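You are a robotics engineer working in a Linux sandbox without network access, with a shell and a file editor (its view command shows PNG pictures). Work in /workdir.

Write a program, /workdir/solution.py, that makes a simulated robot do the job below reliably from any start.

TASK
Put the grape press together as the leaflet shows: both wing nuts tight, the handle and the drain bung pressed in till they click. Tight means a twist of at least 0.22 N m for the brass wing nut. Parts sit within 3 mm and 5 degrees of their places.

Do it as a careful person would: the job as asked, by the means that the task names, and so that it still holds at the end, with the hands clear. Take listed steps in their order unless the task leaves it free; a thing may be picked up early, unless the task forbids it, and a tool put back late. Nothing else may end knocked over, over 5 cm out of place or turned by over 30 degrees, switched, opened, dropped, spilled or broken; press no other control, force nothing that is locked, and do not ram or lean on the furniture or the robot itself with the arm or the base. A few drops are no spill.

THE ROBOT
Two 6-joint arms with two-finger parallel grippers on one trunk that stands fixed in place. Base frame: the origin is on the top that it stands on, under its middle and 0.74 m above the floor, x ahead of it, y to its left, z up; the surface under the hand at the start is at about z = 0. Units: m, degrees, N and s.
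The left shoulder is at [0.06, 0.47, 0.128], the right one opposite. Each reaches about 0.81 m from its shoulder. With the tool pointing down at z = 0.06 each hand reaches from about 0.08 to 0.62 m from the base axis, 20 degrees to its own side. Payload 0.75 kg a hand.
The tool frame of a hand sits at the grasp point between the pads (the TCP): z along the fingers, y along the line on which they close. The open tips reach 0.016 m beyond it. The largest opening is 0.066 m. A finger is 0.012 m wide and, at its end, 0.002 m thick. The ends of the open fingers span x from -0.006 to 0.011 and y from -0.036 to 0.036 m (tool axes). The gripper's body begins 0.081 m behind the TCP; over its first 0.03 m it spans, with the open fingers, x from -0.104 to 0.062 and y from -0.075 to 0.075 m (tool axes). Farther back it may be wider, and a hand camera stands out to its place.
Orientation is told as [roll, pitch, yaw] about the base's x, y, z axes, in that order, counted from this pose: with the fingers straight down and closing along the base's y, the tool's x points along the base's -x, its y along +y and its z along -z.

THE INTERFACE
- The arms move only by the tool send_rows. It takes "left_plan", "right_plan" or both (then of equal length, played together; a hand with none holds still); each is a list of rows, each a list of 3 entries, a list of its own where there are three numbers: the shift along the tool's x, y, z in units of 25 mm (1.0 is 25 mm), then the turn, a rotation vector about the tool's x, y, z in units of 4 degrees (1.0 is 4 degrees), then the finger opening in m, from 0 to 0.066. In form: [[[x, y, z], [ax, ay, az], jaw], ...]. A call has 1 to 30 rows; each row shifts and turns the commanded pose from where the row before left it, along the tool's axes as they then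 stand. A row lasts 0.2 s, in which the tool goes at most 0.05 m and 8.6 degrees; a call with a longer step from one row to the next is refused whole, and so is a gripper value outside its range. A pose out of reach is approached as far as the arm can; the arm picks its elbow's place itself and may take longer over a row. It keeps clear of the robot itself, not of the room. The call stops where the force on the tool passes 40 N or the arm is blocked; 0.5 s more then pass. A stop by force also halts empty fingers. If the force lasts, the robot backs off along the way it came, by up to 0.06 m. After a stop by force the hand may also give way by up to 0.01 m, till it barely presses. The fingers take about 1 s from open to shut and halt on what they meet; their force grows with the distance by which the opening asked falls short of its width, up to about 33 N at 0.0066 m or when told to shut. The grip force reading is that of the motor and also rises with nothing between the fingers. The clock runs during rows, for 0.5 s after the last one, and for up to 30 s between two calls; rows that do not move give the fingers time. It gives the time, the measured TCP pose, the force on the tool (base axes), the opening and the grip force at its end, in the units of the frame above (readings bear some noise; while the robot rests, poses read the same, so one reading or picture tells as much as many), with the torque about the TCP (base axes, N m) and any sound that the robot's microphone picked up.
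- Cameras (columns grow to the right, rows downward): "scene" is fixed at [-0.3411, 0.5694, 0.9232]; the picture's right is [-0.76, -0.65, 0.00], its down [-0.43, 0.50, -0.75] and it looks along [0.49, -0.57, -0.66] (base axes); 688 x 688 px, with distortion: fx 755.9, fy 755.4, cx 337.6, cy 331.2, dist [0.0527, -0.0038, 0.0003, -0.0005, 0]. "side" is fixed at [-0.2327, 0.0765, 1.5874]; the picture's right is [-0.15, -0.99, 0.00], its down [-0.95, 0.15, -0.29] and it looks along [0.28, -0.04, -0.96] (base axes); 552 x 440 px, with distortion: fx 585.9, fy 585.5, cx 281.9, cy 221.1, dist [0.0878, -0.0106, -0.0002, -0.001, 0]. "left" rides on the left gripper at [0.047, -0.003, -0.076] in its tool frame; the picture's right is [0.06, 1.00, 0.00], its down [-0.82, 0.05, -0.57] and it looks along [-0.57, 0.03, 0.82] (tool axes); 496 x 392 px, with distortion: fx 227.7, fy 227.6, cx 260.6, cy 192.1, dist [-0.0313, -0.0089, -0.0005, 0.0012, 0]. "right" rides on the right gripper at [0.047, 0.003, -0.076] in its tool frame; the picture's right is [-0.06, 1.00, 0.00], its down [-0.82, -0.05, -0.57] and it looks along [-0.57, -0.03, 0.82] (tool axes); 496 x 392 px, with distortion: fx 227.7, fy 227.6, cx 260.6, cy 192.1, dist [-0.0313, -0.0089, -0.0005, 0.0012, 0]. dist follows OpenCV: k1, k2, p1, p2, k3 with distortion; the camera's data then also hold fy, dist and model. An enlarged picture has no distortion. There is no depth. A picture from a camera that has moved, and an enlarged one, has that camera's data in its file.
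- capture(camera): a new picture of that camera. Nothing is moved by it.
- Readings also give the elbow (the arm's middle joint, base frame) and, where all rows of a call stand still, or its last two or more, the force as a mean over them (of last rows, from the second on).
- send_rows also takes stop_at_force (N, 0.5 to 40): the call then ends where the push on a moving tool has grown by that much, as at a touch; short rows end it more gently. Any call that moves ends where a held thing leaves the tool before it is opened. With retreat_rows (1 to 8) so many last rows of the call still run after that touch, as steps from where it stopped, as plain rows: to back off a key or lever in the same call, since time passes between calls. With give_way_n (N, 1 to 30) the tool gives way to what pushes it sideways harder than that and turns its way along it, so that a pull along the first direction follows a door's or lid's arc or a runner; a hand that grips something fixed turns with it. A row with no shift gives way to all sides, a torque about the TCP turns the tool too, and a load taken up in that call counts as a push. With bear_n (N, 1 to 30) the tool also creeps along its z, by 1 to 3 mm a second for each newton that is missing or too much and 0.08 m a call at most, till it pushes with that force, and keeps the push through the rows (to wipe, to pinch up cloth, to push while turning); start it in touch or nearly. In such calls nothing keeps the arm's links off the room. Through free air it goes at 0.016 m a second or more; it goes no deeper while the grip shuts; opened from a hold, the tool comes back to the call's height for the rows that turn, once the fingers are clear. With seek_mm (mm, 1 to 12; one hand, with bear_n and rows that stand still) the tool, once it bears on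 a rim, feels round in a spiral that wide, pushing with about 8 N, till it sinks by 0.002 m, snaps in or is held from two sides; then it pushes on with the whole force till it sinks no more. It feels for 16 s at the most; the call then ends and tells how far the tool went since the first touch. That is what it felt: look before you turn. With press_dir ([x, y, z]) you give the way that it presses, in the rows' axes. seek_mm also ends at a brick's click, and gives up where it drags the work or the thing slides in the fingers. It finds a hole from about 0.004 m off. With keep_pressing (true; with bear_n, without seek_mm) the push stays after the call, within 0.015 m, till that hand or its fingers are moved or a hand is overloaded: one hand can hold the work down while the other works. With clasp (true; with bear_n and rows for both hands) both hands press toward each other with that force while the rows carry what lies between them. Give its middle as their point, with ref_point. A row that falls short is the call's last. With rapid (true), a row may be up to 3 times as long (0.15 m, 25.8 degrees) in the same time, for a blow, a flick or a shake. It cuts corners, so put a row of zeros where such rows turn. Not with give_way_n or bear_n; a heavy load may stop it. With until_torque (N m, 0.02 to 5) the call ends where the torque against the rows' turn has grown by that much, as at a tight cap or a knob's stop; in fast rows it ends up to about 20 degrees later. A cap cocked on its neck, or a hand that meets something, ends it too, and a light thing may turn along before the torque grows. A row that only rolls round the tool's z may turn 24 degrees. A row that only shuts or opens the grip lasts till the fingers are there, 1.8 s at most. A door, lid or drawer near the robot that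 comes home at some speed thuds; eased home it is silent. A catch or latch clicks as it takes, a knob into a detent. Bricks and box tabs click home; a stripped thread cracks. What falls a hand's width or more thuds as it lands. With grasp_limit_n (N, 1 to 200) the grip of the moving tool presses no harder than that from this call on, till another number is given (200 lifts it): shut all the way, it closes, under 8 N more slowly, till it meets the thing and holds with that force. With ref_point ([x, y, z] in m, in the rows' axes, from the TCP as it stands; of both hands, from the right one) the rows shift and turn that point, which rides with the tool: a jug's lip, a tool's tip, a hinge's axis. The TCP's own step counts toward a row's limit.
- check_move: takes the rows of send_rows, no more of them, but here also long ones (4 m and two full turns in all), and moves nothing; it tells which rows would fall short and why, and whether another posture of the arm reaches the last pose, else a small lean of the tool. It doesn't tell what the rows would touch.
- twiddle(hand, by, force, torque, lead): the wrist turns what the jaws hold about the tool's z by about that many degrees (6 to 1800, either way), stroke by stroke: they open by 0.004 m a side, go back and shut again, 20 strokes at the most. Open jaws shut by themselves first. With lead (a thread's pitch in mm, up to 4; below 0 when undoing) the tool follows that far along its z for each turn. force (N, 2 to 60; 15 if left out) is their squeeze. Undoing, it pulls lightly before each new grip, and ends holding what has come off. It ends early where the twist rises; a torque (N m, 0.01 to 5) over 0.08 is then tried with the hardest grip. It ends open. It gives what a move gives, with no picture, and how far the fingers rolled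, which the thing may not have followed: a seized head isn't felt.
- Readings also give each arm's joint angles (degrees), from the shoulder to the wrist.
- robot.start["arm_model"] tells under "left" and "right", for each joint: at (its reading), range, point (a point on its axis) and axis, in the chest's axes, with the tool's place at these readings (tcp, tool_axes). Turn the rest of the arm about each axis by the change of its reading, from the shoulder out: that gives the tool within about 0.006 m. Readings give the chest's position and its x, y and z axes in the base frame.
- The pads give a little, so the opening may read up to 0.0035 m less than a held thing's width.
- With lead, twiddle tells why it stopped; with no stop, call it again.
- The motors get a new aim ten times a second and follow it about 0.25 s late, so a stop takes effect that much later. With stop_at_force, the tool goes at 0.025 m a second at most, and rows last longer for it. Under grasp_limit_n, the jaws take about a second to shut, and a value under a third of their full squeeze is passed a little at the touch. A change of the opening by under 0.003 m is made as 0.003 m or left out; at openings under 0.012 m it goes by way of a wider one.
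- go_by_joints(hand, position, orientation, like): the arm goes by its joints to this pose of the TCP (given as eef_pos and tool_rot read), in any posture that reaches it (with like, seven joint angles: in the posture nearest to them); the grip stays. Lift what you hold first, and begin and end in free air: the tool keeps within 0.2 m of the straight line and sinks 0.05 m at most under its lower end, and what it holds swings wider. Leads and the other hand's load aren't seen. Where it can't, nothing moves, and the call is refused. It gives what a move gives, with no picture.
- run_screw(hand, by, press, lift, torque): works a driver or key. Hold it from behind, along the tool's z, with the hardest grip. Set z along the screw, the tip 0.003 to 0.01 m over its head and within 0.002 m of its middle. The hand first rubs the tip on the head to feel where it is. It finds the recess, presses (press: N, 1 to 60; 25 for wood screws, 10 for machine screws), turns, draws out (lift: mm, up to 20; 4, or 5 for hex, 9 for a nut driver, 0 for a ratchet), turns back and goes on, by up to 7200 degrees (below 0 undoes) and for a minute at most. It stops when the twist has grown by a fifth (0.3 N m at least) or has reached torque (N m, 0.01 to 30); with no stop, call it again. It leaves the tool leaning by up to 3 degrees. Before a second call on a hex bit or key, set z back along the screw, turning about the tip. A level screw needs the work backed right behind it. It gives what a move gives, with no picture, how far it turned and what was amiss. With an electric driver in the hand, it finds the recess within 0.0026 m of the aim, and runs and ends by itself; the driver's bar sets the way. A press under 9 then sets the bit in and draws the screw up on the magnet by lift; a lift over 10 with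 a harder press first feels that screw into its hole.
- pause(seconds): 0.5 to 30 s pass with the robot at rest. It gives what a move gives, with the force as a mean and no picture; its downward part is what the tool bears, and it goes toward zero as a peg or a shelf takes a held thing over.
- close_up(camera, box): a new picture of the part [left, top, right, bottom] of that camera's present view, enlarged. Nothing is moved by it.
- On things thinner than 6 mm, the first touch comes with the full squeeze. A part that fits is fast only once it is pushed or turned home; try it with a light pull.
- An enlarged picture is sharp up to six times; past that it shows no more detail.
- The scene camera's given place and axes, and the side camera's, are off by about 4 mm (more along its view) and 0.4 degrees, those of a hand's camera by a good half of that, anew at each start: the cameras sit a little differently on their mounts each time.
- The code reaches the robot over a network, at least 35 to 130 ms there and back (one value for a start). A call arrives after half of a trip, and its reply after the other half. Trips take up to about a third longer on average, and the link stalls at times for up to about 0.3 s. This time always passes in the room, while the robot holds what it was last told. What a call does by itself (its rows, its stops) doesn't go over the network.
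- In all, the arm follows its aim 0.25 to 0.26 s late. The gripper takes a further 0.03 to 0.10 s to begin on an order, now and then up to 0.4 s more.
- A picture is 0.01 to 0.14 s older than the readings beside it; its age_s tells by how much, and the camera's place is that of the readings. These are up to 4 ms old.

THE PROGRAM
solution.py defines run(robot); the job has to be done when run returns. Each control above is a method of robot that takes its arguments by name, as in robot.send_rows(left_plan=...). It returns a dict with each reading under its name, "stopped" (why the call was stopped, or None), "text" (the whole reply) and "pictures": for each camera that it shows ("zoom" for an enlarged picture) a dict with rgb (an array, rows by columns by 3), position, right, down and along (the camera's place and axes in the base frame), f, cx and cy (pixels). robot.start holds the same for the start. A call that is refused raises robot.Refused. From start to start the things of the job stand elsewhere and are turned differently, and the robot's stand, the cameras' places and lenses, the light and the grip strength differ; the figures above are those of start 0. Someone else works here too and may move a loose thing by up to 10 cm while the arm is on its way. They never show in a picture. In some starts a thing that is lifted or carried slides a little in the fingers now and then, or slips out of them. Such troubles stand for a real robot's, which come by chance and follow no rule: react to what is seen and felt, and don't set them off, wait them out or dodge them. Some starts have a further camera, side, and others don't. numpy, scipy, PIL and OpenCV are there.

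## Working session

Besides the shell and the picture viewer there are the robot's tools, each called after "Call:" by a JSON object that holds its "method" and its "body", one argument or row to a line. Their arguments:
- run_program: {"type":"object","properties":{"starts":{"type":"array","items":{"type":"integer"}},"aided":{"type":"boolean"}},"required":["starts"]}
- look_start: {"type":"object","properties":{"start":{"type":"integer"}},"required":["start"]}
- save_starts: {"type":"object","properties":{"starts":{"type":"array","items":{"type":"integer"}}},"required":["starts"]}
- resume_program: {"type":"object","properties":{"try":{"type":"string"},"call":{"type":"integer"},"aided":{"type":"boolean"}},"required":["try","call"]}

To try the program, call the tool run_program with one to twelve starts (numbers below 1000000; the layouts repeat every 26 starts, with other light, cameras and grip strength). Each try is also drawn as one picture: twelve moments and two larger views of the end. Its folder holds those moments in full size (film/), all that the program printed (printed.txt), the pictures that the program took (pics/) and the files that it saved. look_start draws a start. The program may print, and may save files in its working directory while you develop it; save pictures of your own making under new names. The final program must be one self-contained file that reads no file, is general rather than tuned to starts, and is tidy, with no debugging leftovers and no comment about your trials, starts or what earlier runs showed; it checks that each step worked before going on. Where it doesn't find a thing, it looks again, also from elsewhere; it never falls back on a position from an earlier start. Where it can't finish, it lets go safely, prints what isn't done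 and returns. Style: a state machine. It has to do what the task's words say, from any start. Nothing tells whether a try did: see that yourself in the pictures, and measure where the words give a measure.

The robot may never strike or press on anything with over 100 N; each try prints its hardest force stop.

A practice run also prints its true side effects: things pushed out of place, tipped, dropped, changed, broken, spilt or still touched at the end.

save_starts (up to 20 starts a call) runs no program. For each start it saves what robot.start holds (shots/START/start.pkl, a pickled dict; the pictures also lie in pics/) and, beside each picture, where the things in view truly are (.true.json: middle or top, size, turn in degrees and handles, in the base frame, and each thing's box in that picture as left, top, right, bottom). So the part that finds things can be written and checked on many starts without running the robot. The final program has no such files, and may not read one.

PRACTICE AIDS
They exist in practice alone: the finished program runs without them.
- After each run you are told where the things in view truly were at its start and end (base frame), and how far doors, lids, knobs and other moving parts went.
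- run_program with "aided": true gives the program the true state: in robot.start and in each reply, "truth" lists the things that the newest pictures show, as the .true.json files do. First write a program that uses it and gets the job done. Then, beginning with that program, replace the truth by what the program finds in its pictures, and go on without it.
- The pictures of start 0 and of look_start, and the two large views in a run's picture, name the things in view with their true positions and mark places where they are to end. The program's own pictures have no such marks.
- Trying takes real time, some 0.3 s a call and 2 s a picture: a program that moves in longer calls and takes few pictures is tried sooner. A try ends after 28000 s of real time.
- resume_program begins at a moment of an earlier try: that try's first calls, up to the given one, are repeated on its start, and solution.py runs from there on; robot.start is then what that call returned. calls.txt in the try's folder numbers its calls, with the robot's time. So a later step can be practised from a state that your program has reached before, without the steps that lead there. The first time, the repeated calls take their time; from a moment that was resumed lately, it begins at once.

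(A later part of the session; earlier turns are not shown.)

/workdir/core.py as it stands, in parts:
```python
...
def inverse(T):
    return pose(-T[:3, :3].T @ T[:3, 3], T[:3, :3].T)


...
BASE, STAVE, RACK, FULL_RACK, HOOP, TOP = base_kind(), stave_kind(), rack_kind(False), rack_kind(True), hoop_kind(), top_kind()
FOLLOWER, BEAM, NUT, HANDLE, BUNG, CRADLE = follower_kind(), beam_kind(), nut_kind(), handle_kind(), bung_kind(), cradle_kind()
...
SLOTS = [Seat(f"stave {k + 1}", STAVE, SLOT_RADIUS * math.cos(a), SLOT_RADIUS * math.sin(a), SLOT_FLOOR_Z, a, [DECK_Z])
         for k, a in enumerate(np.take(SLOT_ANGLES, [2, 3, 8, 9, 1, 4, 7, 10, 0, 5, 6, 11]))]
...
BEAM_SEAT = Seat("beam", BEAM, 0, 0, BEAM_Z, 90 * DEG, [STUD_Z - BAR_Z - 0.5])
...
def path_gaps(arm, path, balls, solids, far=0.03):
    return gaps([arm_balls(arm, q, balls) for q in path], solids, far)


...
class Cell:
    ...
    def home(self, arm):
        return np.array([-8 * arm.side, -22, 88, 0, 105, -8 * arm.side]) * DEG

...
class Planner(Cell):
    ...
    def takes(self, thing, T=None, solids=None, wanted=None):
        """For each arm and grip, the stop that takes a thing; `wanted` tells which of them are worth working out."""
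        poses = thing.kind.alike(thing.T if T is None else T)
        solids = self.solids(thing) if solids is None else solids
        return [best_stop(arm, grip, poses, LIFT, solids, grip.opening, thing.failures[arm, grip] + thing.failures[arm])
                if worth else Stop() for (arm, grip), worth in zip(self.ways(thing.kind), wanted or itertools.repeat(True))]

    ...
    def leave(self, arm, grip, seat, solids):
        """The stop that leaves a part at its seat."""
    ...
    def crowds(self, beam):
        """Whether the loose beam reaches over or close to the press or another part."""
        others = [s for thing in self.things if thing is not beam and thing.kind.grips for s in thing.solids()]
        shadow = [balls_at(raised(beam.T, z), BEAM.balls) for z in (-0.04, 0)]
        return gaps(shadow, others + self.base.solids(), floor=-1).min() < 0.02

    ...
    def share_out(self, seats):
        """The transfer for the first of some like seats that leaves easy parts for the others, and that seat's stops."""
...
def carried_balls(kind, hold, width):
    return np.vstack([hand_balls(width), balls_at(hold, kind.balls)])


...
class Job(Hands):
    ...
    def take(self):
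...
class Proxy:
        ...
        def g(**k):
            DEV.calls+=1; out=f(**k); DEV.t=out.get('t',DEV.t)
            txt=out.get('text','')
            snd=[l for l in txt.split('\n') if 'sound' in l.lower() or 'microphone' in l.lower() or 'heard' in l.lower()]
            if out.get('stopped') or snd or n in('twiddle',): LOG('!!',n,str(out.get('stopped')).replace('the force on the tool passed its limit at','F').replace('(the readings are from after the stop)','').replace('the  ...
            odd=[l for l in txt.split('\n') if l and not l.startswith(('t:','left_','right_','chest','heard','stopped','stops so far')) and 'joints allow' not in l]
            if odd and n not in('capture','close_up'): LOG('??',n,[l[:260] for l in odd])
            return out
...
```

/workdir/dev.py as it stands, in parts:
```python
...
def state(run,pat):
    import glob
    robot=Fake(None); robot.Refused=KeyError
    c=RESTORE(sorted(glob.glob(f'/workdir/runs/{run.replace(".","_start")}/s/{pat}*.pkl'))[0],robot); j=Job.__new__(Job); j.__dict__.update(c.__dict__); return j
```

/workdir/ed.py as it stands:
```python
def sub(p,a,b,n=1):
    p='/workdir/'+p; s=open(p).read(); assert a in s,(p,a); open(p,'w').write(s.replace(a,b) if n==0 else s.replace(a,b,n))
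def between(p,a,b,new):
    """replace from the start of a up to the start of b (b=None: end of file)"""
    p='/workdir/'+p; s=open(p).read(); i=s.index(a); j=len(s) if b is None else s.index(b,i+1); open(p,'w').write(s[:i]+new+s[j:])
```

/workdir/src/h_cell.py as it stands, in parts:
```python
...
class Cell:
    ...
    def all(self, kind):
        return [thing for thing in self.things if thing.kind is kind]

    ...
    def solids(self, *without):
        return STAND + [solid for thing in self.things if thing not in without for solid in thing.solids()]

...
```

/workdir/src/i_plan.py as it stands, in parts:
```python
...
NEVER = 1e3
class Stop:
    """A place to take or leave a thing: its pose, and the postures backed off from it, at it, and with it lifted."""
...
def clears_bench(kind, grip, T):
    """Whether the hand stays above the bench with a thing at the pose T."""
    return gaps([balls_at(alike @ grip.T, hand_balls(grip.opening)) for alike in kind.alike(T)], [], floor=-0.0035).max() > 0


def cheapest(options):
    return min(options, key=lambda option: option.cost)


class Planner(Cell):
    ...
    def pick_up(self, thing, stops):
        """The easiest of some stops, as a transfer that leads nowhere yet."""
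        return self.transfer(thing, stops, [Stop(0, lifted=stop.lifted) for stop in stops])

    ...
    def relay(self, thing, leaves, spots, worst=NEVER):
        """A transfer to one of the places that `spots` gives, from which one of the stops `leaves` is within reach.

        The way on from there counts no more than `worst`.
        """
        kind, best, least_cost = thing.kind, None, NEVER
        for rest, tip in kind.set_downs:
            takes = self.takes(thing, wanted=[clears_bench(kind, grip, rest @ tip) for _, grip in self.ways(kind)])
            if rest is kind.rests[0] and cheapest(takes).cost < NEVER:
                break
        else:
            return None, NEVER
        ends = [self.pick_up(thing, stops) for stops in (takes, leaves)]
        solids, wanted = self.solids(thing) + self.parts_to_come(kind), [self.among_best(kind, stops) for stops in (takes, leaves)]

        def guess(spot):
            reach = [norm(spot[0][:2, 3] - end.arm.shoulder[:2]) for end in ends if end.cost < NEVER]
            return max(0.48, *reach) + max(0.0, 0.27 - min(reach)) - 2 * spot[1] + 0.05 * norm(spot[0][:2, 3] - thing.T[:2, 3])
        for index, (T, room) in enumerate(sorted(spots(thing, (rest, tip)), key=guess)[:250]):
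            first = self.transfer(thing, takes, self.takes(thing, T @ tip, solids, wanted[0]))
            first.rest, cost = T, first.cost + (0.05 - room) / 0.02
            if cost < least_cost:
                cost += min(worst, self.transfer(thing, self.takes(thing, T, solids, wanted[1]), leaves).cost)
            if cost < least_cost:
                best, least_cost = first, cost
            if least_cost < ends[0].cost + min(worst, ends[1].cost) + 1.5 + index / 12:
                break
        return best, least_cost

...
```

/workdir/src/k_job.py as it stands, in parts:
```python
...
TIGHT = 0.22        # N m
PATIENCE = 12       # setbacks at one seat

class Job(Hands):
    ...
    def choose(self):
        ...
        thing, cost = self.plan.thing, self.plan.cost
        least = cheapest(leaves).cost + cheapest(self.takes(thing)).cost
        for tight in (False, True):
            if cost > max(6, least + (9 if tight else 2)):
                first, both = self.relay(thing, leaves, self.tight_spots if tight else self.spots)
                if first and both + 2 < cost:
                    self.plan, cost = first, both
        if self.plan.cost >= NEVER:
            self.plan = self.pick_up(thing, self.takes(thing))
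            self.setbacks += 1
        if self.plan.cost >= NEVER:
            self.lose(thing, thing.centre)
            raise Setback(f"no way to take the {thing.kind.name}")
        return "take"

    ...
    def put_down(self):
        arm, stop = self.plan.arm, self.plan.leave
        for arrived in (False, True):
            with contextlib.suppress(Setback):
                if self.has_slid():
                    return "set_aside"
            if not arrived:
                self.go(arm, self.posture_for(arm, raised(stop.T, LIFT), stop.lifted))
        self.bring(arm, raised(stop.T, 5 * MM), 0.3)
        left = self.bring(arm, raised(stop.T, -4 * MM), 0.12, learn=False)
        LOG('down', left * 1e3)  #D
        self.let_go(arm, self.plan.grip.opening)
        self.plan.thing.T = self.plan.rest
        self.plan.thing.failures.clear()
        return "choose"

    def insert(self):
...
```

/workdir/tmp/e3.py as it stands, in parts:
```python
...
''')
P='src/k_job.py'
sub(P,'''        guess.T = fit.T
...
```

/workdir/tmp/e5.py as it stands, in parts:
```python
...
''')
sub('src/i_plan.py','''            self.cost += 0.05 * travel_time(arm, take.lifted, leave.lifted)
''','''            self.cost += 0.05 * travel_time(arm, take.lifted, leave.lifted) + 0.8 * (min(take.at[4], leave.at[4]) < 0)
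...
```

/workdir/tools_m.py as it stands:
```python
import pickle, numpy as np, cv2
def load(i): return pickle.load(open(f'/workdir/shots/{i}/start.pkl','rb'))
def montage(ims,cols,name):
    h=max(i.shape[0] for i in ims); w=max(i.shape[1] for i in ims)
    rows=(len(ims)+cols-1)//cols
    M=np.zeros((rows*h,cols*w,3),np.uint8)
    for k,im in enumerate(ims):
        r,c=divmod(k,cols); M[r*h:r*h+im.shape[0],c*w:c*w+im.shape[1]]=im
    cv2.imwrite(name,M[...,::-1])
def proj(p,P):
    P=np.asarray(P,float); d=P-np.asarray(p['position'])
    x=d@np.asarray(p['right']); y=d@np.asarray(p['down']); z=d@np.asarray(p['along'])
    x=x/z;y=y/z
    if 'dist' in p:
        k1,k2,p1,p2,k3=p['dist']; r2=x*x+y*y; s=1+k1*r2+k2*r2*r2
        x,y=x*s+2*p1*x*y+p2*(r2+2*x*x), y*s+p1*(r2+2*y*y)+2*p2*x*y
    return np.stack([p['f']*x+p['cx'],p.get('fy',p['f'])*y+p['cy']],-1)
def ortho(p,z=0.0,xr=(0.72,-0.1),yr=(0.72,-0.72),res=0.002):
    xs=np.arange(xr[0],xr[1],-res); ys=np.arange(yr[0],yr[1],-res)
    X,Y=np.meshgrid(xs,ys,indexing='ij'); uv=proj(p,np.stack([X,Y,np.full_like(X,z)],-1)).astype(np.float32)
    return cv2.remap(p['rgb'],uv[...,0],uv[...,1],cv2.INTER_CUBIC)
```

```bash
cd /workdir && cat lg sb && ./lg 051_start18 170 | grep -v '^[0-9]* [0-9]* \(hold\|base\|at \|shut\|over\|gate\)' | head -120
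```

```text
#!/bin/bash
grep -v '^  ' /workdir/runs/$1/log.txt | sed -e 's/ sd \[[^]]*\]//' | cut -c1-${2:-110}
#!/bin/bash
# sb RUN n_before [max] [width]: context of setbacks
grep -v '^  ' /workdir/runs/$1/log.txt | sed -e 's/ sd \[[^]]*\]//' -e 's/np.float64//g' | grep -B${2:-4} -m${3:-3} SETBACK | cut -c1-${4:-170}
67 134 find leaflet 0.50
67 134 find rack 0.69
67 134 find rack 0.68
67 134 find beam 0.68
67 134 find follower 0.75
67 134 find eared hoop 0.56
67 134 find top hoop 0.72
67 134 find cradle 0.64
67 134 find handle 0.60
67 134 find block 0.82
67 134 find wing nut 0.49
67 134 find wing nut 0.47
67 134 find bung 0.59
67 134 found [('base', [0.293, -0.005, 0.0]), ('leaflet', [0.519, 0.078, 0.1]), ('rack', [0.159, 0.146, 0.014]), ('rack', [0.196, -0.143, 0.014]), ('beam', [0.346, 0.133,
67 134 == relay beam left grip 2 0.09 [ 0.35  0.13 -0.  ] [0.22 0.24 0.  ]
69 149 refit beam [0.9 -1.8 -1.9|-0.4 0.1 -0.1] 0.62 618
76 161 DROP beam 0 [0.35 0.13 0.09]
76 161 SETBACK take stave 1 the held thing left the tool ['dropping']
79 162 snap held left [0.35 0.13 0.09] w 0.00
83 166 snap recover left [0.34 0.13 0.13] w 8.20
97 186 search beam [(0.59, array([0.34, 0.15, 0.02]), array([-0.97,  0.25, -0.  ])), (0.48, array([0.33, 0.15, 0.05]), array([-0., -0.,  1.])), (0.46, array([0.33, 0.15, 
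99 189 refit beam [-1.1 -5.7 1.6|-1.8 -1.7 -0.3] 0.49 422 0.55 0.34 0.32
100 189 refit beam [-3.8 0.5 4.8|0.9 9.0 -0.5] 0.58 651 0.57 0.34 0.23
101 193 share [('l', 8, np.float64(0.6))]
101 193 == stave 1 left grip 8 0.64 [0.16 0.09 0.01] [0.31 0.05 0.01]
101 193 SETBACK take stave 1 no free path for the stave []
105 214 snap recover left [0.3  0.44 0.39] w 65.50
105 214 share [('r', 10, np.float64(0.9))]
105 214 == stave 1 right grip 10 0.86 [0.16 0.09 0.01] [0.31 0.05 0.01]
105 214 SETBACK take stave 1 no free path for the stave []
109 233 snap recover left [0.29 0.44 0.41] w 65.50
109 233 share [('r', 11, np.float64(1.1))]
109 233 == stave 1 right grip 11 1.05 [ 0.22 -0.09  0.01] [0.31 0.05 0.01]
109 233 SETBACK take stave 1 no free path for the stave []
113 255 snap recover left [0.29 0.44 0.42] w 65.50
113 255 share [('r', 9, np.float64(1.2))]
113 255 == stave 1 right grip 9 1.22 [ 0.17 -0.1   0.01] [0.31 0.05 0.01]
113 255 SETBACK take stave 1 no free path for the stave []
116 272 snap recover left [0.29 0.44 0.42] w 65.50
116 272 share [('l', 6, np.float64(1.3))]
116 272 == stave 1 left grip 6 1.35 [0.21 0.17 0.01] [0.31 0.05 0.01]
116 272 SETBACK take stave 1 no free path for the stave []
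119 291 snap recover left [0.29 0.44 0.42] w 65.50
119 291 share [('l', 9, np.float64(2.6))]
119 291 == stave 1 left grip 9 2.56 [0.18 0.13 0.01] [0.31 0.05 0.01]
119 291 SETBACK take stave 1 no free path for the stave []
122 306 snap recover left [0.29 0.44 0.42] w 65.50
122 306 share [('l', 8, np.float64(2.7))]
122 306 == stave 1 left grip 8 2.65 [0.11 0.12 0.01] [0.31 0.05 0.01]
122 306 SETBACK take stave 1 no free path for the stave []
125 326 snap recover left [0.29 0.44 0.42] w 65.50
125 326 share [('l', 3, np.float64(2.8))]
125 326 == stave 1 left grip 3 2.81 [0.16 0.2  0.01] [0.31 0.05 0.01]
125 326 SETBACK take stave 1 no free path for the stave []
128 356 snap recover left [0.29 0.44 0.42] w 65.50
128 356 share [('r', 10, np.float64(2.9))]
128 356 == stave 1 right grip 10 2.87 [ 0.22 -0.14  0.01] [0.31 0.05 0.01]
128 356 SETBACK take stave 1 no free path for the stave []
131 384 snap recover left [0.29 0.44 0.42] w 65.50
131 384 share [('r', 11, np.float64(3.1))]
131 384 == stave 1 right grip 11 3.07 [0.18 0.13 0.01] [0.31 0.05 0.01]
131 384 SETBACK take stave 1 no free path for the stave []
134 403 snap recover left [0.29 0.44 0.42] w 65.50
134 403 share [('r', 9, np.float64(3.2))]
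134 403 == stave 1 right grip 9 3.23 [ 0.17 -0.15  0.01] [0.31 0.05 0.01]
134 403 SETBACK take stave 1 no free path for the stave []
137 434 snap recover left [0.29 0.44 0.43] w 65.50
137 434 share [('l', 6, np.float64(3.4))]
137 434 == stave 1 left grip 6 3.37 [0.14 0.16 0.01] [0.31 0.05 0.01]
137 434 SETBACK take stave 1 no free path for the stave []
140 465 snap recover left [0.29 0.44 0.43] w 65.50
140 465 SKIP stave 1
140 465 share [('r', 0, 99)]
140 465 == beam left grip 16 3.58 [0.38 0.14 0.02] False
143 473 refit beam [-3.5 -1.3 0.9|-4.4 0.2 -1.7] 0.55 278
144 475 unsettled [2.0 -0.8 -1.5|4.4 0.0 1.3] [2.7 1.5 0.4|-0.2 -0.1 0.2] [ 0.03  0.1  -0.24 -0.02  0.08 -0.03] [ 0.05 -0.12 -0.01 -0.13 -0.11  0.03]
147 481 aside 4.00 [0.25 0.3  0.02]
148 481 aside 4.00 [0.25 0.3  0.02]
153 495 down 4.66
156 499 share [('r', 0, 99)]
156 499 == beam left grip 15 3.00 [0.25 0.3  0.02] False
158 506 refit beam [-0.4 0.8 -0.5|0.4 -0.1 -0.5] 0.69 449
163 514 aside 4.00 [0.25 0.3  0.02]
168 521 down 2.57
171 525 share [('r', 0, 99)]
171 525 == beam left grip 15 3.00 [0.25 0.3  0.02] False
173 527 refit beam [1.2 0.4 -1.4|-1.6 -0.6 -0.2] 0.69 456
177 534 aside 4.00 [0.25 0.3  0.02]
182 542 down 2.75
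185 546 share [('r', 0, 99)]
185 546 == beam left grip 15 3.00 [0.25 0.3  0.02] False
187 548 refit beam [2.0 0.4 -1.2|-1.7 -0.6 -0.6] 0.68 456
192 556 aside 4.00 [0.25 0.3  0.02]
197 564 down 1.45
200 568 share [('r', 0, 99)]
200 568 == beam left grip 15 3.00 [0.25 0.3  0.02] False
202 570 refit beam [2.7 2.2 -1.2|-1.4 -0.5 -0.2] 0.67 456
206 577 aside 4.00 [0.25 0.3  0.02]
211 584 down 2.73
214 588 share [('r', 0, 99)]
214 588 == beam left grip 15 3.00 [0.25 0.3  0.02] False
216 591 refit beam [2.0 0.9 -1.3|-1.5 -0.5 -0.6] 0.68 454
223 602 aside 4.00 [0.25 0.3  0.02]
228 609 down 2.32
231 614 share [('r', 0, 99)]
231 614 == beam left grip 15 3.00 [0.25 0.3  0.02] False
233 616 refit beam [1.4 0.2 -1.3|-1.4 -0.5 -0.3] 0.69 453
237 623 aside 4.00 [0.25 0.3  0.02]
242 630 down 3.21
245 634 share [('r', 0, 99)]
245 634 == beam left grip 15 3.00 [0.25 0.3  0.02] False
247 636 refit beam [1.3 -0.8 -1.5|-1.5 -0.5 -0.5] 0.68 456
250 642 aside 4.00 [0.25 0.3  0.02]
255 649 down 2.62
258 653 share [('r', 0, 99)]
258 653 == beam left grip 15 3.00 [0.25 0.3  0.02] False
260 655 refit beam [1.0 0.2 -1.4|-1.6 -0.6 -0.6] 0.69 456
265 663 aside 4.00 [0.25 0.3  0.02]
270 670 down 2.66
273 674 share [('r', 0, 99)]
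```

```bash
cd /workdir && cat src/f_space.py && cat dev.py && cat tmp/t5.py && ls runs/051_start18/s runs/051_start21/s
```

```text
# ---------------------------------------------------------------- clearance and paths

def gaps(balls, solids, far=0.03, floor=0.0):
    """For each set of balls (x, y, z, radius), its least distance from the solids and the bench top."""
    balls = np.asarray(balls)
    least = np.minimum((balls[..., 2] - balls[..., 3]).min(1) - floor, far)
    if not solids:
        return least
    low = balls[..., 2] - balls[..., 3] < max(s.high[2] for s in solids) + far
    owner, balls = np.nonzero(low)[0], balls[low]
    if not len(balls):
        return least
    centres, radii = balls[:, :3], balls[:, 3]
    lows, highs = centres - radii[:, None] - far, centres + radii[:, None] + far
    all_low, all_high = lows.min(0), highs.max(0)
    for solid in solids:
        if np.all(solid.low < all_high) and np.all(solid.high > all_low):
            near = np.flatnonzero(np.all((lows < solid.high) & (highs > solid.low), axis=1))
            if len(near):
                np.minimum.at(least, owner[near], solid.distance(centres[near]) - radii[near])
    return least


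def finger_balls():
    sections = np.array(FINGER_SECTIONS, float)[::-1]
    balls = []
    for z in np.r_[np.arange(16, -25, -3.0), np.arange(-27, -82, -6.0)]:
        x0, x1, y0, y1 = (np.interp(z, sections[:, 0], sections[:, k]) for k in range(1, 5))
        xs = np.linspace(x0, x1, 2 + int((x1 - x0) / 11))
        balls += [(x, y, z, (16 - z) / 40) for x in xs for y in (y0, y1)]
        balls += [(x, (y0 + y1) / 2, z, (16 - z) / 40) for x in (x0, x1) if y1 - y0 > 10]
    return np.array(balls) * MM


FINGER_BALLS = finger_balls()
BODY_BALLS = np.array([(x, y, -92, 14) for x in (-7, 10) for y in np.linspace(-65, 65, 9)]
                      + [(-82, y, z, 25) for y in (-6, 6) for z in (-112, -122)]
                      + [(-50, 0, -126, 18), (48, 0, -87, 16), (30, 0, -95, 14), (0, -25, -112, 20), (0, 25, -112, 20)]
                      + [(0, 0, z, 36) for z in (-128, -152, -176, -200)]) * MM


def hand_balls(width):
    finger = FINGER_BALLS + (0, width / 2, 0, 0)
    return np.vstack([finger, finger * (1, -1, 1, 1), BODY_BALLS])


OPEN_HAND = hand_balls(OPEN)


def balls_at(T, balls):
    return np.column_stack([place(T, balls[:, :3]), balls[:, 3]])


def arm_balls(arm, q, balls):
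    """The balls that ride with the tool, and those of the forearm."""
    T, points, _ = arm.chain(q)
    forearm = np.column_stack([np.linspace(points[2], points[3], 9)[:-1], np.full(8, 0.036)])
    return np.vstack([balls_at(T, balls), forearm])


def path_gaps(arm, path, balls, solids, far=0.03):
    return gaps([arm_balls(arm, q, balls) for q in path], solids, far)


def arched(arm, start, goal, height):
    """The joint line between two postures, with the wrist lifted by a height between its ends."""
    reach = norm(arm.forward(start)[:3, 3] - arm.forward(goal)[:3, 3]) + 2 * height
    count = max(3, math.ceil(max(reach / 0.018, np.abs(goal - start).max() / (5 * DEG))))
    path = []
    for s in np.linspace(0, 1, count + 1):
        lift = height * min(1.0, 6 * s * (1 - s)) if height else 0.0
        eased = s if not height else s * s * (3 - 2 * s)
        q = start + eased * (goal - start)
        if lift:
            d = arm.chain(q)[1][3] - arm.shoulder + UP * lift
            length = min(norm(d), max(0.54 - 0.13 * arm.mass, norm(d - UP * lift)))
            upper, kink = norm(UPPER_ARM), math.atan2(UPPER_ARM[0], UPPER_ARM[2])
            bend = math.acos((length ** 2 - upper ** 2 - FOREARM ** 2) / (2 * upper * FOREARM))
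            lean = (math.acos(min(1.0, d[2] / length)) - kink
                    - math.atan2(FOREARM * math.sin(bend), upper + FOREARM * math.cos(bend)))
            pitch = q[4] + (q[1] + q[2] - lean - bend - kink) * math.cos(q[3])
            pitch = np.clip(pitch, min(q[4], JOINT_MIN[4] + 10 * DEG), max(q[4], JOINT_MAX[4] - 10 * DEG))
            q = np.array([q[0], lean, bend + kink, q[3], pitch, q[5]])
        path.append(q)
    return path


def keeps_clear(arm, path, balls, solids, margin):
    """Whether a path keeps a margin from the solids; near its ends, as much as they allow."""
    found = path_gaps(arm, path, balls, solids, margin)
    tips = np.array([arm.forward(q)[:3, 3] for q in path])
    way = np.r_[0, np.cumsum(np.maximum(np.linalg.norm(np.diff(tips, axis=0), axis=1),
                                        0.1 * np.abs(np.diff(path, axis=0)).max(1)))]
    near_ends = np.minimum(found[0] + 0.15 * np.maximum(way - 0.03, 0), found[-1] + 0.15 * np.maximum(way[-1] - way - 0.03, 0))
    return bool(np.all(found >= np.minimum(margin, 0.8 * near_ends - 0.0005)))


def ways_out(arm, q, balls, solids):
    """Straight strokes that lead from a posture into freer air, the most promising first."""
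    T, here = arm.forward(q), path_gaps(arm, [q], balls, solids)[0]
    shifts = [UP * z for z in (0.05, 0.09, 0.12)]
    shifts += [d * r + UP * z for d in around(24) for r, z in ((0.045, 0.005), (0.09, 0.02))]
    found = []
    for shift in shifts:
        path = arm.straight(q, shifted(T, shift), 0.006)
        if path is not None and arm.strain(path[-1], arm.mass) < max(3.0, arm.strain(q, arm.mass)):
            room = path_gaps(arm, path, balls, solids)
            if room.min() > min(0.75 * here - 0.0005, 0.008):
                found.append((room[-1] + room.min() - 0.05 * norm(shift[:2]) - 0.004 * arm.strain(path[-1], arm.mass), path))
    return [path for _, path in sorted(found, key=lambda pair: -pair[0])]


LEVERS = np.array([0.45, 0.45, 0.35, 0.2, 0.25, 0.1])     # how far each joint moves the hand, in m per radian


def winding_path(arm, start, goal, balls, solids, margin=0.01):
    """A joint path between two trees of clear postures that grow from its ends, or None."""
    ends, random = np.array([start, goal]), np.random.default_rng(0)
    room = path_gaps(arm, ends, balls, solids, margin)
    most_strain = max(2.5, *(arm.strain(q, arm.mass) for q in ends)) + (6 if start[4] * goal[4] < 0 else 0.5)

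    def clear_stretch(a, b):
        path = np.linspace(a, b, 2 + int(norm((b - a) * LEVERS) / 0.008))
        way = np.linalg.norm((path[:, None] - ends) * LEVERS, axis=2)
        least = np.minimum(margin, (0.8 * room - 0.0005 + 0.1 * np.maximum(way - 0.03, 0)).min(1))
        good = (path_gaps(arm, path, balls, solids, margin) >= least) & [arm.strain(q, arm.mass) < most_strain for q in path]
        return path[:max(1, np.argmin(np.r_[good, False]))]

    def grow(tree, target, longest):
        """Extends a tree, which is a list of branches from its root, toward a posture."""
        branch = min(tree, key=lambda branch: norm((branch[-1] - target) * LEVERS))
        step = (target - branch[-1]) * min(1.0, longest / max(1e-9, norm((target - branch[-1]) * LEVERS)))
        stretch = clear_stretch(branch[-1], branch[-1] + step)
        if len(stretch) > 1:
            branch = branch + list(stretch[1:])
            tree.append(branch)
        return branch
    trees = [[start]], [[goal]]
    for index in range(1200):
        own, other = trees[index % 2], trees[1 - index % 2]
        target = own[random.integers(len(own))][-1] + random.normal(size=6) * random.uniform(0.01, 0.07) / LEVERS
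        first = grow(own, target, 0.12)
        second = grow(other, first[-1], 9.0)
        if np.allclose(first[-1], second[-1]):
            path = (first + second[-2::-1])[::1 - 2 * (index % 2)]
            for _ in range(80):
                i, j = np.sort(random.integers(len(path), size=2))
                stretch = clear_stretch(path[i], path[j])
                if j > i + 1 and np.allclose(stretch[-1], path[j]):
                    path[i:j + 1] = stretch
            return path
    return None


def free_path(arm, start, goal, balls, solids, margin=0.02):
    """A joint path that keeps clear of the solids, or None."""
    def bridge(out, into):
        for height in (0, 0.03, 0.06, 0.1, 0.15, 0.2):
            middle = arched(arm, out[-1], into[-1], height)
            if keeps_clear(arm, middle, balls, solids, margin):
                return out[:-1] + middle + into[-2::-1]
        return None
    path = bridge([start], [goal])
    if path is None:
        outs, intos = ([[q]] + ways_out(arm, q, balls, solids)[:4] for q in (start, goal))
        pairs = sorted(itertools.product(range(len(outs)), range(len(intos))), key=sum)[1:]
        path = next(filter(None, (bridge(outs[i], intos[j]) for i, j in pairs)), None)
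    return path


def any_path(*task):
    return free_path(*task) or winding_path(*task)
from core import *
from tools_m import montage, load
import pickle
np.set_printoptions(precision=2,suppress=True,linewidth=200)
def overlay(pic,placed,scale=1,blockers=(),gamma=0.75,spacing=3.,crop=None):
    """placed: (mesh, T in camera)"""
    im=(255*(pic.rgb/255.)**gamma).astype(np.uint8)
    if scale!=1: im=cv2.resize(im,None,fx=scale,fy=scale,interpolation=cv2.INTER_CUBIC)
    tri=triangles_in_view(list(placed)+list(blockers)); al=[]
    for m,T in placed:
        o=Outline(pic,m,T,tri,spacing=spacing/scale,limit=4000)
        uv=(pic.pixels(place(T,o.points))+.5)*scale-.5; al.append(uv)
        for u in np.round(uv).astype(int): cv2.circle(im,(int(u[0]),int(u[1])),0,(0,255,255),-1)
    if crop is not None:
        al=np.vstack(al)
        if len(al):
            lo=np.maximum(al.min(0)-crop,0).astype(int); hi=(al.max(0)+crop).astype(int); im=im[lo[1]:hi[1],lo[0]:hi[0]]
    return im
def fitsize(im,s): 
    k=s/max(im.shape[:2]); return cv2.resize(im,None,fx=k,fy=k,interpolation=cv2.INTER_AREA if k<1 else cv2.INTER_CUBIC)
def fit_dims(maker,d,free,views,sig=(12,8,5,3,2,1.5,1,1),verbose=True,dsig=5.):
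    """views: list of [picture, T_world_obj(list), prior sigma(6)]; pose nudge per view"""
    d=dict(d); d0=dict(d); X=[np.zeros(6) for v in views]; nf=len(free)
    for sg in sig:
        m=maker(d); dm=[(maker({**d,k:d[k]+0.05}).corners-m.corners)/0.05 for k in free]
        rows=[]
        for i,(pic,T,pr) in enumerate(views):
            Ci=inverse(pic.camera); Tc=Ci@nudged(T,X[i]); o=Outline(pic,m,Tc,triangles_in_view([(m,Tc)]),limit=1500)
            if len(o)==0: continue
            uv=pic.pixels(place(Tc,o.points)); c,w=edge_candidates(pic,o,uv,int(max(3,2.5*sg)))
            J=np.zeros((len(o),nf+6*len(views)))
            for k in range(nf):
                e=m.edges[o.edge]; dp=dm[k][e[:,0]]*(1-o.share[:,None])+dm[k][e[:,1]]*o.share[:,None]
                J[:,k]=((pic.pixels(place(Tc,o.points+dp*0.01))-uv)*o.normal).sum(1)/0.01
            for k in range(6):
                v=X[i].copy(); v[k]+=1e-5
                J[:,nf+6*i+k]=((pic.pixels(place(Ci@nudged(T,v),o.points))-uv)*o.normal).sum(1)/1e-5
            rows.append((J,c,w))
        J,c,w=(np.concatenate(a) for a in zip(*rows))
        P=np.r_[np.full(nf,1/dsig**2),np.concatenate([1/np.array(v[2])**2 for v in views])]; x0=np.r_[[d[k]-d0[k] for k in free],np.concatenate(X)]
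        dx=np.zeros(len(P))
        for it in range(8):
            r=c-(J@dx)[:,None]; p=w*np.exp(-.5*(r/sg)**2); p/=p.sum(1,keepdims=True)+0.15; W=p.sum(1); t=(p*c).sum(1)
            H=J.T@(J*W[:,None])/(4*sg**2)+np.diag(P); dx=np.linalg.solve(H,J.T@t/(4*sg**2)-P*x0)
        for k,n in enumerate(free): d[n]+=dx[k]
        for i in range(len(views)): X[i]+=dx[nf+6*i:nf+6*i+6]
    sd=np.sqrt(np.diag(np.linalg.inv(H)))
    if verbose: print(', '.join(f'{n}={d[n]:.1f}({sd[k]:.1f})' for k,n in enumerate(free)),' inl %.2f'%W.mean())
    return d,[nudged(v[1],x) for v,x in zip(views,X)]
class Fake:
    def __init__(self,start): self.start=start
def survey_cell(s):
    import glob
    d=pickle.load(open(glob.glob(f'/workdir/runs/012_start{s}/survey.pkl')[0],'rb'))
    c=Cell(Fake(d['start']))
    for a,m,v in zip(c.arms,d['mounts'],d['x'][:24].reshape(2,12)): a.nominal_mount=m; a.offsets=v[:6]; a.mount_error=v[6:]
    c.calibration=Calibration(c.arms,d['base'])
    c.pictures=[unraw(r,c) for r in d['pics']]
    return c
def unraw(r,c):
    p=Picture(r,r['camera'])
    if r['hand']: p.arm=c.arms[HANDS.index(r['hand'])]; p.reading=r['reading']; p.width=r['width']
    return p
def bright(rgb,g=.7): return (255*(rgb/255.)**g).astype(np.uint8)
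def found_cell(s):
    import os
    f=f'/workdir/tmp/things_{s}.pkl'
    if not os.path.exists(f):
        c=survey_cell(s); c.find_things()
        pickle.dump((c.robot.start,[(a.nominal_mount,a.offsets,a.mount_error) for a in c.arms],[([n for n,v in globals().items() if v is t.kind and n.isupper()][0],t.T) for t in c.things]),open(f,'wb'))
    st,A,th=pickle.load(open(f,'rb')); c=Job(Fake(st))
    for a,v in zip(c.arms,A): a.nominal_mount,a.offsets,a.mount_error=v
    c.things=[Thing(globals()[n],T) for n,T in th]; c.base=c.things[0]; c.calibration=Calibration(c.arms,c.base.T)
    return c
LAY=[2,3,5,6,7,9,12,14,16,19,22,23]
def shot(f):
    z=np.load(f); d=dict(rgb=cv2.imdecode(z['jpg'],1),f=z['f'][0],fy=z['f'][1],cx=z['c'][0],cy=z['c'][1])
    if len(z['dist']): d['dist']=z['dist']
    p=Picture(d,z['cam'],z['white']); p.width=float(z['width']); p.tool=z['tool']; return p,z['Ts']
def shots(pat):
    import glob; return [shot(f) for f in sorted(glob.glob('/workdir/runs/'+pat+'.npz'))]
def run_cell(run):
    """the state saved after look in a run, with the survey pictures rebuilt from pics/"""
    import glob,json,core
    from PIL import Image
    f=sorted(glob.glob(f'/workdir/runs/{run}/s/*_found.pkl'))[0]; n=int(os.path.basename(f)[:4])
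    robot=Fake(None); robot.Refused=KeyError
    c=RESTORE(f,robot); pics=[]
    for p in sorted(glob.glob(f'/workdir/runs/{run}/pics/*.png')):
        k,cam=os.path.basename(p)[:-4].split('_')[:2]
        if not 11<int(k)<=n or cam=='zoom': continue
        d=json.load(open(p[:-4]+'.json')); d['rgb']=np.array(Image.open(p).convert('RGB'))
        a=next((a for a in c.arms if a.hand==cam),None)
        pic=Picture(d,white=a.white if a else None)
        if a:
            T=pic.camera@inverse(a.nominal_mount); o=a.offsets; a.offsets=o*0
            pic.arm,pic.width=a,0.066; pic.reading=max(a.postures(T) or [a.solve(T,a.reading)],key=lambda q:q[4]); a.offsets=o
        pics.append(pic)
    return c,pics
_found_cell=found_cell
def found_cell(s):
    import glob
    f=sorted(glob.glob('/workdir/runs/*_start*/s/*_found.pkl'))
    f=[x for x in f if int(x.split('_start')[1].split('/')[0])%26==s]
    if not f: return _found_cell(s)
    robot=Fake(None); robot.Refused=KeyError
    c=RESTORE(f[-1],robot); j=Job.__new__(Job); j.__dict__.update(c.__dict__); return j
def state(run,pat):
    import glob
    robot=Fake(None); robot.Refused=KeyError
    c=RESTORE(sorted(glob.glob(f'/workdir/runs/{run.replace(".","_start")}/s/{pat}*.pkl'))[0],robot); j=Job.__new__(Job); j.__dict__.update(c.__dict__); return j
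from dev import *
c=found_cell(3); a=c.arms[1]
def ok(k,T0):
    out=[]
    for i,g in enumerate(k.grips):
        cost=min(best_stop(a,g,k.alike(flat_pose(0.36,-0.36,y*DEG)@T0),LIFT,[],g.opening).cost for y in range(0,360,90))
        if cost<NEVER: out.append('%d:%.0f'%(i,cost))
    return ' '.join(out)
for k in (STAVE,FOLLOWER,BEAM,NUT,HANDLE,BUNG):
    print(k.name)
    for ri,r in enumerate(k.all_rests[1:],1): print('  rest',ri,ok(k,r))
    for r,t in k.set_downs[:2]: print('  down',ok(k,r@t)[-110:])
runs/051_start18/s:
0067_found.pkl
0097_search.pkl
0140_skip.pkl
0328_skip.pkl
0361_search.pkl
0396_search.pkl
0498_search.pkl
0534_search.pkl
0626_search.pkl
0648_search.pkl
0670_search.pkl
0692_search.pkl
0699_skip.pkl

runs/051_start21/s:
0071_found.pkl
0104_search.pkl
0140_search.pkl
0421_skip.pkl
0454_search.pkl
0497_search.pkl
0617_search.pkl
0650_search.pkl
0686_search.pkl
0721_search.pkl
0757_search.pkl
0800_search.pkl
0836_search.pkl
0860_skip.pkl
```

```bash
cd /workdir && cat > tmp/t6.py <<'E'
from dev import *
c=state('051.18','0140_skip')
for t in c.things:
    if t.kind is not STAVE: print(t.kind.name,t.centre,t.T[:3,2])
beam=c.all(BEAM)[0]; print(beam.T, c.crowds(beam))
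p,leaves=c.share_out(SLOTS[:1]); arm=p.arm; th=p.thing; g=p.grip
balls=carried_balls(th.kind,inverse(g.T),g.width); S=c.solids(th)
print(path_gaps(arm,[p.take.lifted,p.leave.lifted],balls,S))
for t in c.things:
    if t is not th:
        r=path_gaps(arm,[p.take.lifted,p.leave.lifted],balls,t.solids())
        if r.min()<0.01: print(t.kind.name,r*1e3)
print([round(s.cost,1) for s in c.takes(beam)])
E
./py tmp/t6.py; cat src/h_cell.py | sed -n 1,80p
```

```text
base [ 0.29 -0.01  0.  ] [0. 0. 1.]
leaflet [0.52 0.08 0.1 ] [-0. -0.  1.]
rack [0.16 0.15 0.01] [ 0. -0.  1.]
rack [ 0.2  -0.14  0.01] [ 0. -0.  1.]
follower [ 0.33 -0.33  0.03] [ 0. -0.  1.]
eared hoop [0.4  0.21 0.01] [-0. -0.  1.]
top hoop [ 0.39 -0.13  0.01] [ 0. -0.  1.]
cradle [0.29 0.38 0.02] [-0.  0.  1.]
handle [0.41 0.46 0.01] [-0.99 -0.16 -0.  ]
block [ 0.2  -0.39  0.01] [ 0. -0.  1.]
wing nut [ 0.34 -0.47  0.01] [-0. -0.  1.]
wing nut [ 0.06 -0.22  0.01] [0. 0. 1.]
bung [ 0.05 -0.28  0.01] [ 0.99 -0.11  0.  ]
beam [0.34 0.15 0.03] [-0.95  0.26  0.15]
[[-0.26  0.16 -0.95  0.38]
 [-0.97 -0.02  0.26  0.14]
 [ 0.02  0.99  0.15  0.02]
 [ 0.    0.    0.    1.  ]] True
[ 0.01 -0.01]
base [30.    6.97]
rack [ 8. 30.]
beam [30.   -5.66]
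[1000.0, 1000.0, 1000.0, 1000.0, 1000.0, 1000.0, 1000.0, 1000.0, 1000.0, 1000.0, 1000.0, 1000.0, 1000.0, 1000.0, 1000.0, np.float64(0.8), np.float64(0.6), 1000.0, 1000.0, 1000.0, 1000.0, 1000.0, 1000.0, 1000.0, 1000.0, 1000.0, 1000.0, 1000.0, 1000.0, 1000.0, 1000.0, 1000.0, 1000.0, 1000.0]

# ---------------------------------------------------------------- the work cell

STAND = [tube(54, 0, 90), tube(36, 0, 700)] + [tube(r, 0, z, at=(60, y)) for y in (470, -470)
                                                for r, z in ((106, 22), (78, 90), (62, 180))]
GUARDED = [tube(r, 0, z, at=(60, y)) for y in (470, -470) for r, z in ((113, 90), (40, 200))] + [tube(60, 0, 700)]
UNSEEN = [box(2000, 2000, 0, 195), box(400, 2000, 0, 265, at=(690, 0))]
SURVEY_SPOTS = np.array([(x, side * y) for side in (1, -1) for x, y in
                         ((0.2, 0.64), (0.43, 0.56), (0.22, 0.36), (0.44, 0.3), (0.1, 0.16), (0.36, 0.06))])


class Cell:
    """Both arms, their cameras, and what they have seen of the bench."""

    def __init__(self, robot):
        self.robot = robot
        self.arms = [Arm(robot, hand) for hand in HANDS]
        self.fixed_cameras = [name for name in robot.start["pictures"] if name not in HANDS]
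        self.calibration, self.pictures, self.things, self.lost = None, [], [], []

    def home(self, arm):
        return np.array([-8 * arm.side, -22, 88, 0, 105, -8 * arm.side]) * DEG

    def view(self, picture, blockers=()):
        arm = picture.arm
        if arm is None:
            return View(picture, picture.camera, blockers)
        tool = arm.forward(picture.reading + arm.offsets)
        return View(picture, tool @ arm.mount, arm.fingers(tool, picture.width) + list(blockers))

    def fixed_photo(self, name):
        return Picture(self.robot.capture(camera=name)["pictures"][name])

    def go_high(self, arm, q):
        path = free_path(arm, arm.q, q, OPEN_HAND, self.solids() + UNSEEN)
        if path is not None:
            arm.follow(path)
        return path is not None

    def high_viewpoints(self, arm, target, distances, **options):
        found = viewpoints(arm, target, distances, **options)
        clear = path_gaps(arm, found, OPEN_HAND, self.solids() + UNSEEN, 0.04)
        return [q for q, gap in zip(found, clear) if gap > 0.03]

    def rise(self):
        for arm in self.arms:
            for top in (0.29, 0.26, 0.23):
                path = arm.straight(arm.q, raised(arm.tool, max(0.005, top - arm.tool[2, 3])))
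                if path is not None:
                    arm.follow(path, learn=False)
                    break
            arm.read_mount()

    def hover(self, arm, target):
        """Takes the hand high above a point, so that its camera looks down on it; tells whether it got there."""
        def cost(q):
            ray = unit(target - arm.camera(q - arm.offsets)[:3, 3])
            return travel_time(arm, arm.q, q) + 6 * (1 + ray[2])
        return any(self.go_high(arm, q) for q in sorted(self.high_viewpoints(arm, target, (0.36, 0.42), aside=-22 * DEG), key=cost))

    def survey(self, targets):
        """Pictures of places on the bench, each by the nearer arm, and those of the fixed cameras."""
        for arm in self.arms:
            for x, y in targets:
                if (y >= 0) == (arm.side > 0) and self.hover(arm, np.array([x, y, 0])):
                    self.pictures.append(arm.photo())
            self.go_high(arm, self.home(arm))
        self.pictures += [self.fixed_photo(name) for name in self.fixed_cameras]

    def find_base(self):
        views = [self.view(picture) for picture in self.pictures]
        fits = []
        for group in [views] + [[view] for view in views]:
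            for score, T in Survey(group).places(BASE, np.eye(4), 1):
                if score > 0.35:
                    fits += [(find_pose(BASE.mesh, T, spread((10, 10, 6), (2, 2, 5)), [view]), view) for view in group[:1]]
        fit, view = max(fits, key=lambda pair: pair[0].share * min(1, pair[0].count / 250)
                        + 0.2 * (pair[1].picture.arm is None))
        self.calibration = Calibration(self.arms, flat_pose(*fit.T[:2, 3], yaw_of(fit.T)))
        for arm in self.arms:
```

```bash
cd /workdir && cat > tmp/e1.py <<'E'
import sys; sys.path.insert(0,'/workdir')
from ed import *
between('src/i_plan.py','''        kind, best, least_cost = thing.kind, None, NEVER
        for rest, tip in kind.set_downs:''','''        ends = [self.pick_up''','''        kind, best, least_cost = thing.kind, None, NEVER
        ways = self.ways(kind)
        righting = np.zeros(len(ways), bool)
        for rest, tip in kind.set_downs:
            able = [clears_bench(kind, grip, rest @ tip) for _, grip in ways]
            takes = self.takes(thing, wanted=able)
            if rest is kind.rests[0]:
                righting |= able
            else:
                leaves = [Stop(0, lifted=self.home(arm)) if good else Stop() for (arm, _), good in zip(ways, righting & able)]
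            if cheapest(takes).cost < NEVER:
                break
        else:
            return None, NEVER
''')
sub('src/i_plan.py','''        The way on from there counts no more than `worst`.
''','''        The way on from there counts no more than `worst`.  A fallen part that cannot be stood up from where it is
        goes to a place from which it can.
''')
sub('src/k_job.py','''            self.plan = self.pick_up(thing, self.takes(thing))
            self.setbacks += 1
''','''            self.plan = self.pick_up(thing, self.takes(thing))
''')
sub('src/k_job.py','''        self.plan.thing.failures.clear()
''','''        self.plan.thing.failures.clear()
        self.setbacks += 1
''')
sub('src/k_job.py','PATIENCE = 12       # setbacks at one seat','PATIENCE = 15       # setbacks and detours at one seat')
E
cat ed.py; python3 tmp/e1.py; sed -n '/def relay/,/return best, least/p' src/i_plan.py; python3 build.py x_all.py
cat > tmp/t6.py <<'E'
from dev import *
import time
for run,pat in (('051.18','0140_skip'),('051.18','0328_skip'),('051.21','0421_skip')):
    c=state(run,pat); beam=(c.all(BEAM) or [c.held])[0]
    for t in c.things: t.failures.clear()
    for k in range(3):
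        t0=time.time(); p,cost=c.relay(beam,c.leaves(BEAM_SEAT,c.solids(beam)),c.spots,8)
        print(run,beam.centre,beam.T[:3,2],'->',p and (p.arm.hand,BEAM.grips.index(p.grip),round(p.cost,1),p.rest[:3,3],p.rest[:3,2]),round(cost,1),'%.0fs'%(time.time()-t0))
        if not p or p.rest[2,2]>.9: break
        beam.T=p.rest
E
./py tmp/t6.py
```

```text
def sub(p,a,b,n=1):
    p='/workdir/'+p; s=open(p).read(); assert a in s,(p,a); open(p,'w').write(s.replace(a,b) if n==0 else s.replace(a,b,n))
def between(p,a,b,new):
    """replace from the start of a up to the start of b (b=None: end of file)"""
    p='/workdir/'+p; s=open(p).read(); i=s.index(a); j=len(s) if b is None else s.index(b,i+1); open(p,'w').write(s[:i]+new+s[j:])
    def relay(self, thing, leaves, spots, worst=NEVER):
        """A transfer to one of the places that `spots` gives, from which one of the stops `leaves` is within reach.

        The way on from there counts no more than `worst`.  A fallen part that cannot be stood up from where it is
        goes to a place from which it can.
        """
        kind, best, least_cost = thing.kind, None, NEVER
        ways = self.ways(kind)
        righting = np.zeros(len(ways), bool)
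        for rest, tip in kind.set_downs:
            able = [clears_bench(kind, grip, rest @ tip) for _, grip in ways]
            takes = self.takes(thing, wanted=able)
            if rest is kind.rests[0]:
                righting |= able
            else:
                leaves = [Stop(0, lifted=self.home(arm)) if good else Stop() for (arm, _), good in zip(ways, righting & able)]
            if cheapest(takes).cost < NEVER:
                break
        else:
            return None, NEVER
        ends = [self.pick_up(thing, stops) for stops in (takes, leaves)]
        solids, wanted = self.solids(thing) + self.parts_to_come(kind), [self.among_best(kind, stops) for stops in (takes, leaves)]

        def guess(spot):
            reach = [norm(spot[0][:2, 3] - end.arm.shoulder[:2]) for end in ends if end.cost < NEVER]
            return max(0.48, *reach) + max(0.0, 0.27 - min(reach)) - 2 * spot[1] + 0.05 * norm(spot[0][:2, 3] - thing.T[:2, 3])
        for index, (T, room) in enumerate(sorted(spots(thing, (rest, tip)), key=guess)[:250]):
            first = self.transfer(thing, takes, self.takes(thing, T @ tip, solids, wanted[0]))
            first.rest, cost = T, first.cost + (0.05 - room) / 0.02
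            if cost < least_cost:
                cost += min(worst, self.transfer(thing, self.takes(thing, T, solids, wanted[1]), leaves).cost)
            if cost < least_cost:
                best, least_cost = first, cost
            if least_cost < ends[0].cost + min(worst, ends[1].cost) + 1.5 + index / 12:
                break
        return best, least_cost
051.18 [0.34 0.15 0.03] [-0.95  0.26  0.15] -> ('left', 15, np.float64(3.9), array([0.34, 0.51, 0.02]), array([-0.71,  0.71,  0.  ])) 5.2 2s
051.18 [0.31 0.54 0.02] [-0.71  0.71  0.  ] -> ('left', 11, np.float64(1.4), array([0.22, 0.24, 0.  ]), array([0., 0., 1.])) 7.2 1s
051.18 [0.22 0.27 0.02] [-0.71 -0.71  0.  ] -> ('left', 15, np.float64(3.2), array([0.34, 0.51, 0.02]), array([-0.71,  0.71,  0.  ])) 4.5 2s
051.18 [0.31 0.54 0.02] [-0.71  0.71  0.  ] -> ('left', 11, np.float64(1.4), array([0.22, 0.24, 0.  ]), array([0., 0., 1.])) 7.2 1s
051.21 [0.25 0.39 0.02] [-0.71  0.71  0.  ] -> ('left', 15, np.float64(3.1), array([0.52, 0.51, 0.02]), array([-0.71, -0.71,  0.  ])) 4.5 2s
051.21 [0.49 0.48 0.02] [-0.71 -0.71  0.  ] -> ('left', 13, np.float64(1.4), array([0.52, 0.45, 0.  ]), array([0., 0., 1.])) 2.0 1s
```

```bash
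cd /workdir && ./lg 051_start21 230 | grep -v '^[0-9]* [0-9]* \(hold\|base\|at \|shut\|over\|gate\)' | awk '$1>=585 && $1<=700' | head -50; ls runs/051_start21/v | awk -F_ '$1>=590 && $1<=660' | grep jpg | tr '\n' ' '
```

```text
588 1039 more [0.7 0.8 -5.8|0.2 -0.2 0.1]
596 1062 share [('l', 0, 99)]
596 1062 == relay handle left grip 18 4.77 [0.58 0.55 0.01] [0.52 0.54 0.  ]
600 1081 refit handle [-8.8 -0.8 0.3|-0.0 0.1 1.4] 0.04 405 0.04
600 1081 SETBACK take handle the handle is not where it was ['dropping', 'grasp', 'refit']
604 1088 snap recover left [0.6  0.49 0.08] w 34.50
617 1113 search handle [(0.67, array([0.54, 0.6 , 0.01]), array([ 0.93, -0.37,  0.  ])), (0.61, array([0.53, 0.6 , 0.02]), array([ 0., -0.,  1.])), (0.57, array([0.54, 0.6 , 0.01]), array([ 0.,  0., -1.]))] near [0.59 0.54 0.01]
619 1116 refit handle [2.6 1.0 -4.5|-0.7 -0.8 0.7] 0.52 387 0.55 0.35 0.38
620 1120 share [('l', 0, 99)]
620 1120 == relay handle left grip 14 0.36 [0.52 0.61 0.01] [0.52 0.54 0.  ]
622 1126 refit handle [-1.6 2.9 -4.6|0.6 0.3 -0.9] 0.63 407
629 1140 DROP handle 1 [0.53 0.58 0.09]
629 1140 SETBACK take handle the held thing left the tool ['dropping']
632 1141 snap held left [0.53 0.58 0.1 ] w 0.00
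636 1145 snap recover left [0.51 0.56 0.12] w 7.90
650 1167 search handle [] near [0.53 0.58 0.1 ]
652 1170 refit handle [-3.9 0.7 -0.0|-0.3 0.1 10.2] 0.05 363 0.07
653 1170 refit handle [-3.6 -4.9 1.3|-7.4 11.2 8.3] 0.06 388 0.10
656 1177 refit handle [-12.7 -5.1 0.0|0.1 -0.6 -0.5] 0.19 383 0.26
657 1177 refit handle [-13.2 1.0 4.2|0.8 1.9 -1.7] 0.17 392 0.29
686 1222 search handle [(0.31, array([ 0.  , -0.66,  0.01]), array([ 0.,  0., -1.])), (0.27, array([ 0.05, -0.66,  0.01]), array([-0., -0., -1.])), (0.25, array([ 0.08, -0.71,  0.01]), array([-0.,  0., -1.])), (0.23, array([ 0.07,
688 1227 refit handle [4.7 6.1 -0.3|-0.3 3.7 176.2] 0.15 358 0.10
689 1227 refit handle [5.4 6.0 -1.1|-2.6 -3.4 -3.2] 0.15 359 0.16
692 1234 refit handle [-8.6 3.6 0.1|-2.8 -0.1 0.6] 0.16 362 0.17
693 1234 refit handle [11.7 1.1 -12.5|-3.4 7.0 -0.8] 0.17 336 0.12
696 1241 refit handle [5.8 -10.5 0.4|-0.4 -0.4 1.3] 0.05 324 0.20 0.08
697 1241 refit handle [-1.9 1.5 10.7|-4.7 17.0 178.4] 0.07 348 0.19 0.16
700 1248 refit handle [7.4 8.7 0.2|-0.6 0.3 -7.0] 0.08 418 0.22 0.28
0600_refit_handle.jpg 0604_snap_recover0.jpg 0604_snap_recover1.jpg 0619_refit_handle.jpg 0622_refit_handle.jpg 0632_snap_held0.jpg 0632_snap_held1.jpg 0636_snap_recover0.jpg 0636_snap_recover1.jpg 0652_refit_handle.jpg 0653_refit_handle.jpg 0656_refit_handle.jpg 0657_refit_handle.jpg 
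```

```bash
cd /workdir && cat mv2.py; ./py mv2.py 3 460 051.21:0622_refit 051.21:0632_snap_held0 051.21:0632_snap_held1 051.21:0636_snap_recover0 051.21:0636_snap_recover1 051.21:0656_refit
```

```text
import sys,glob,cv2,numpy as np
from tools_m import montage
# mv2.py cols size run:prefix ...
cols=int(sys.argv[1]); size=int(sys.argv[2]); fs=[]
for p in sys.argv[3:]:
    run,p=p.split(':'); run=run.replace('.','_start'); fs+=sorted(glob.glob(f'/workdir/runs/{run}/v/{p}*.jpg'))
ims=[]
for f in fs:
    im=cv2.imread(f)[...,::-1]; k=size/im.shape[1]; im=cv2.resize(im,None,fx=k,fy=k,interpolation=cv2.INTER_AREA if k<1 else cv2.INTER_CUBIC).copy()
    cv2.putText(im,f.split('/')[-3][:3]+'.'+f.split('/')[-3][9:]+' '+f.split('/')[-1][:-4],(3,12),0,.42,(255,0,0),1); ims.append(im)
montage(ims,cols,'/workdir/tmp/a.png'); print(len(ims))
6
```

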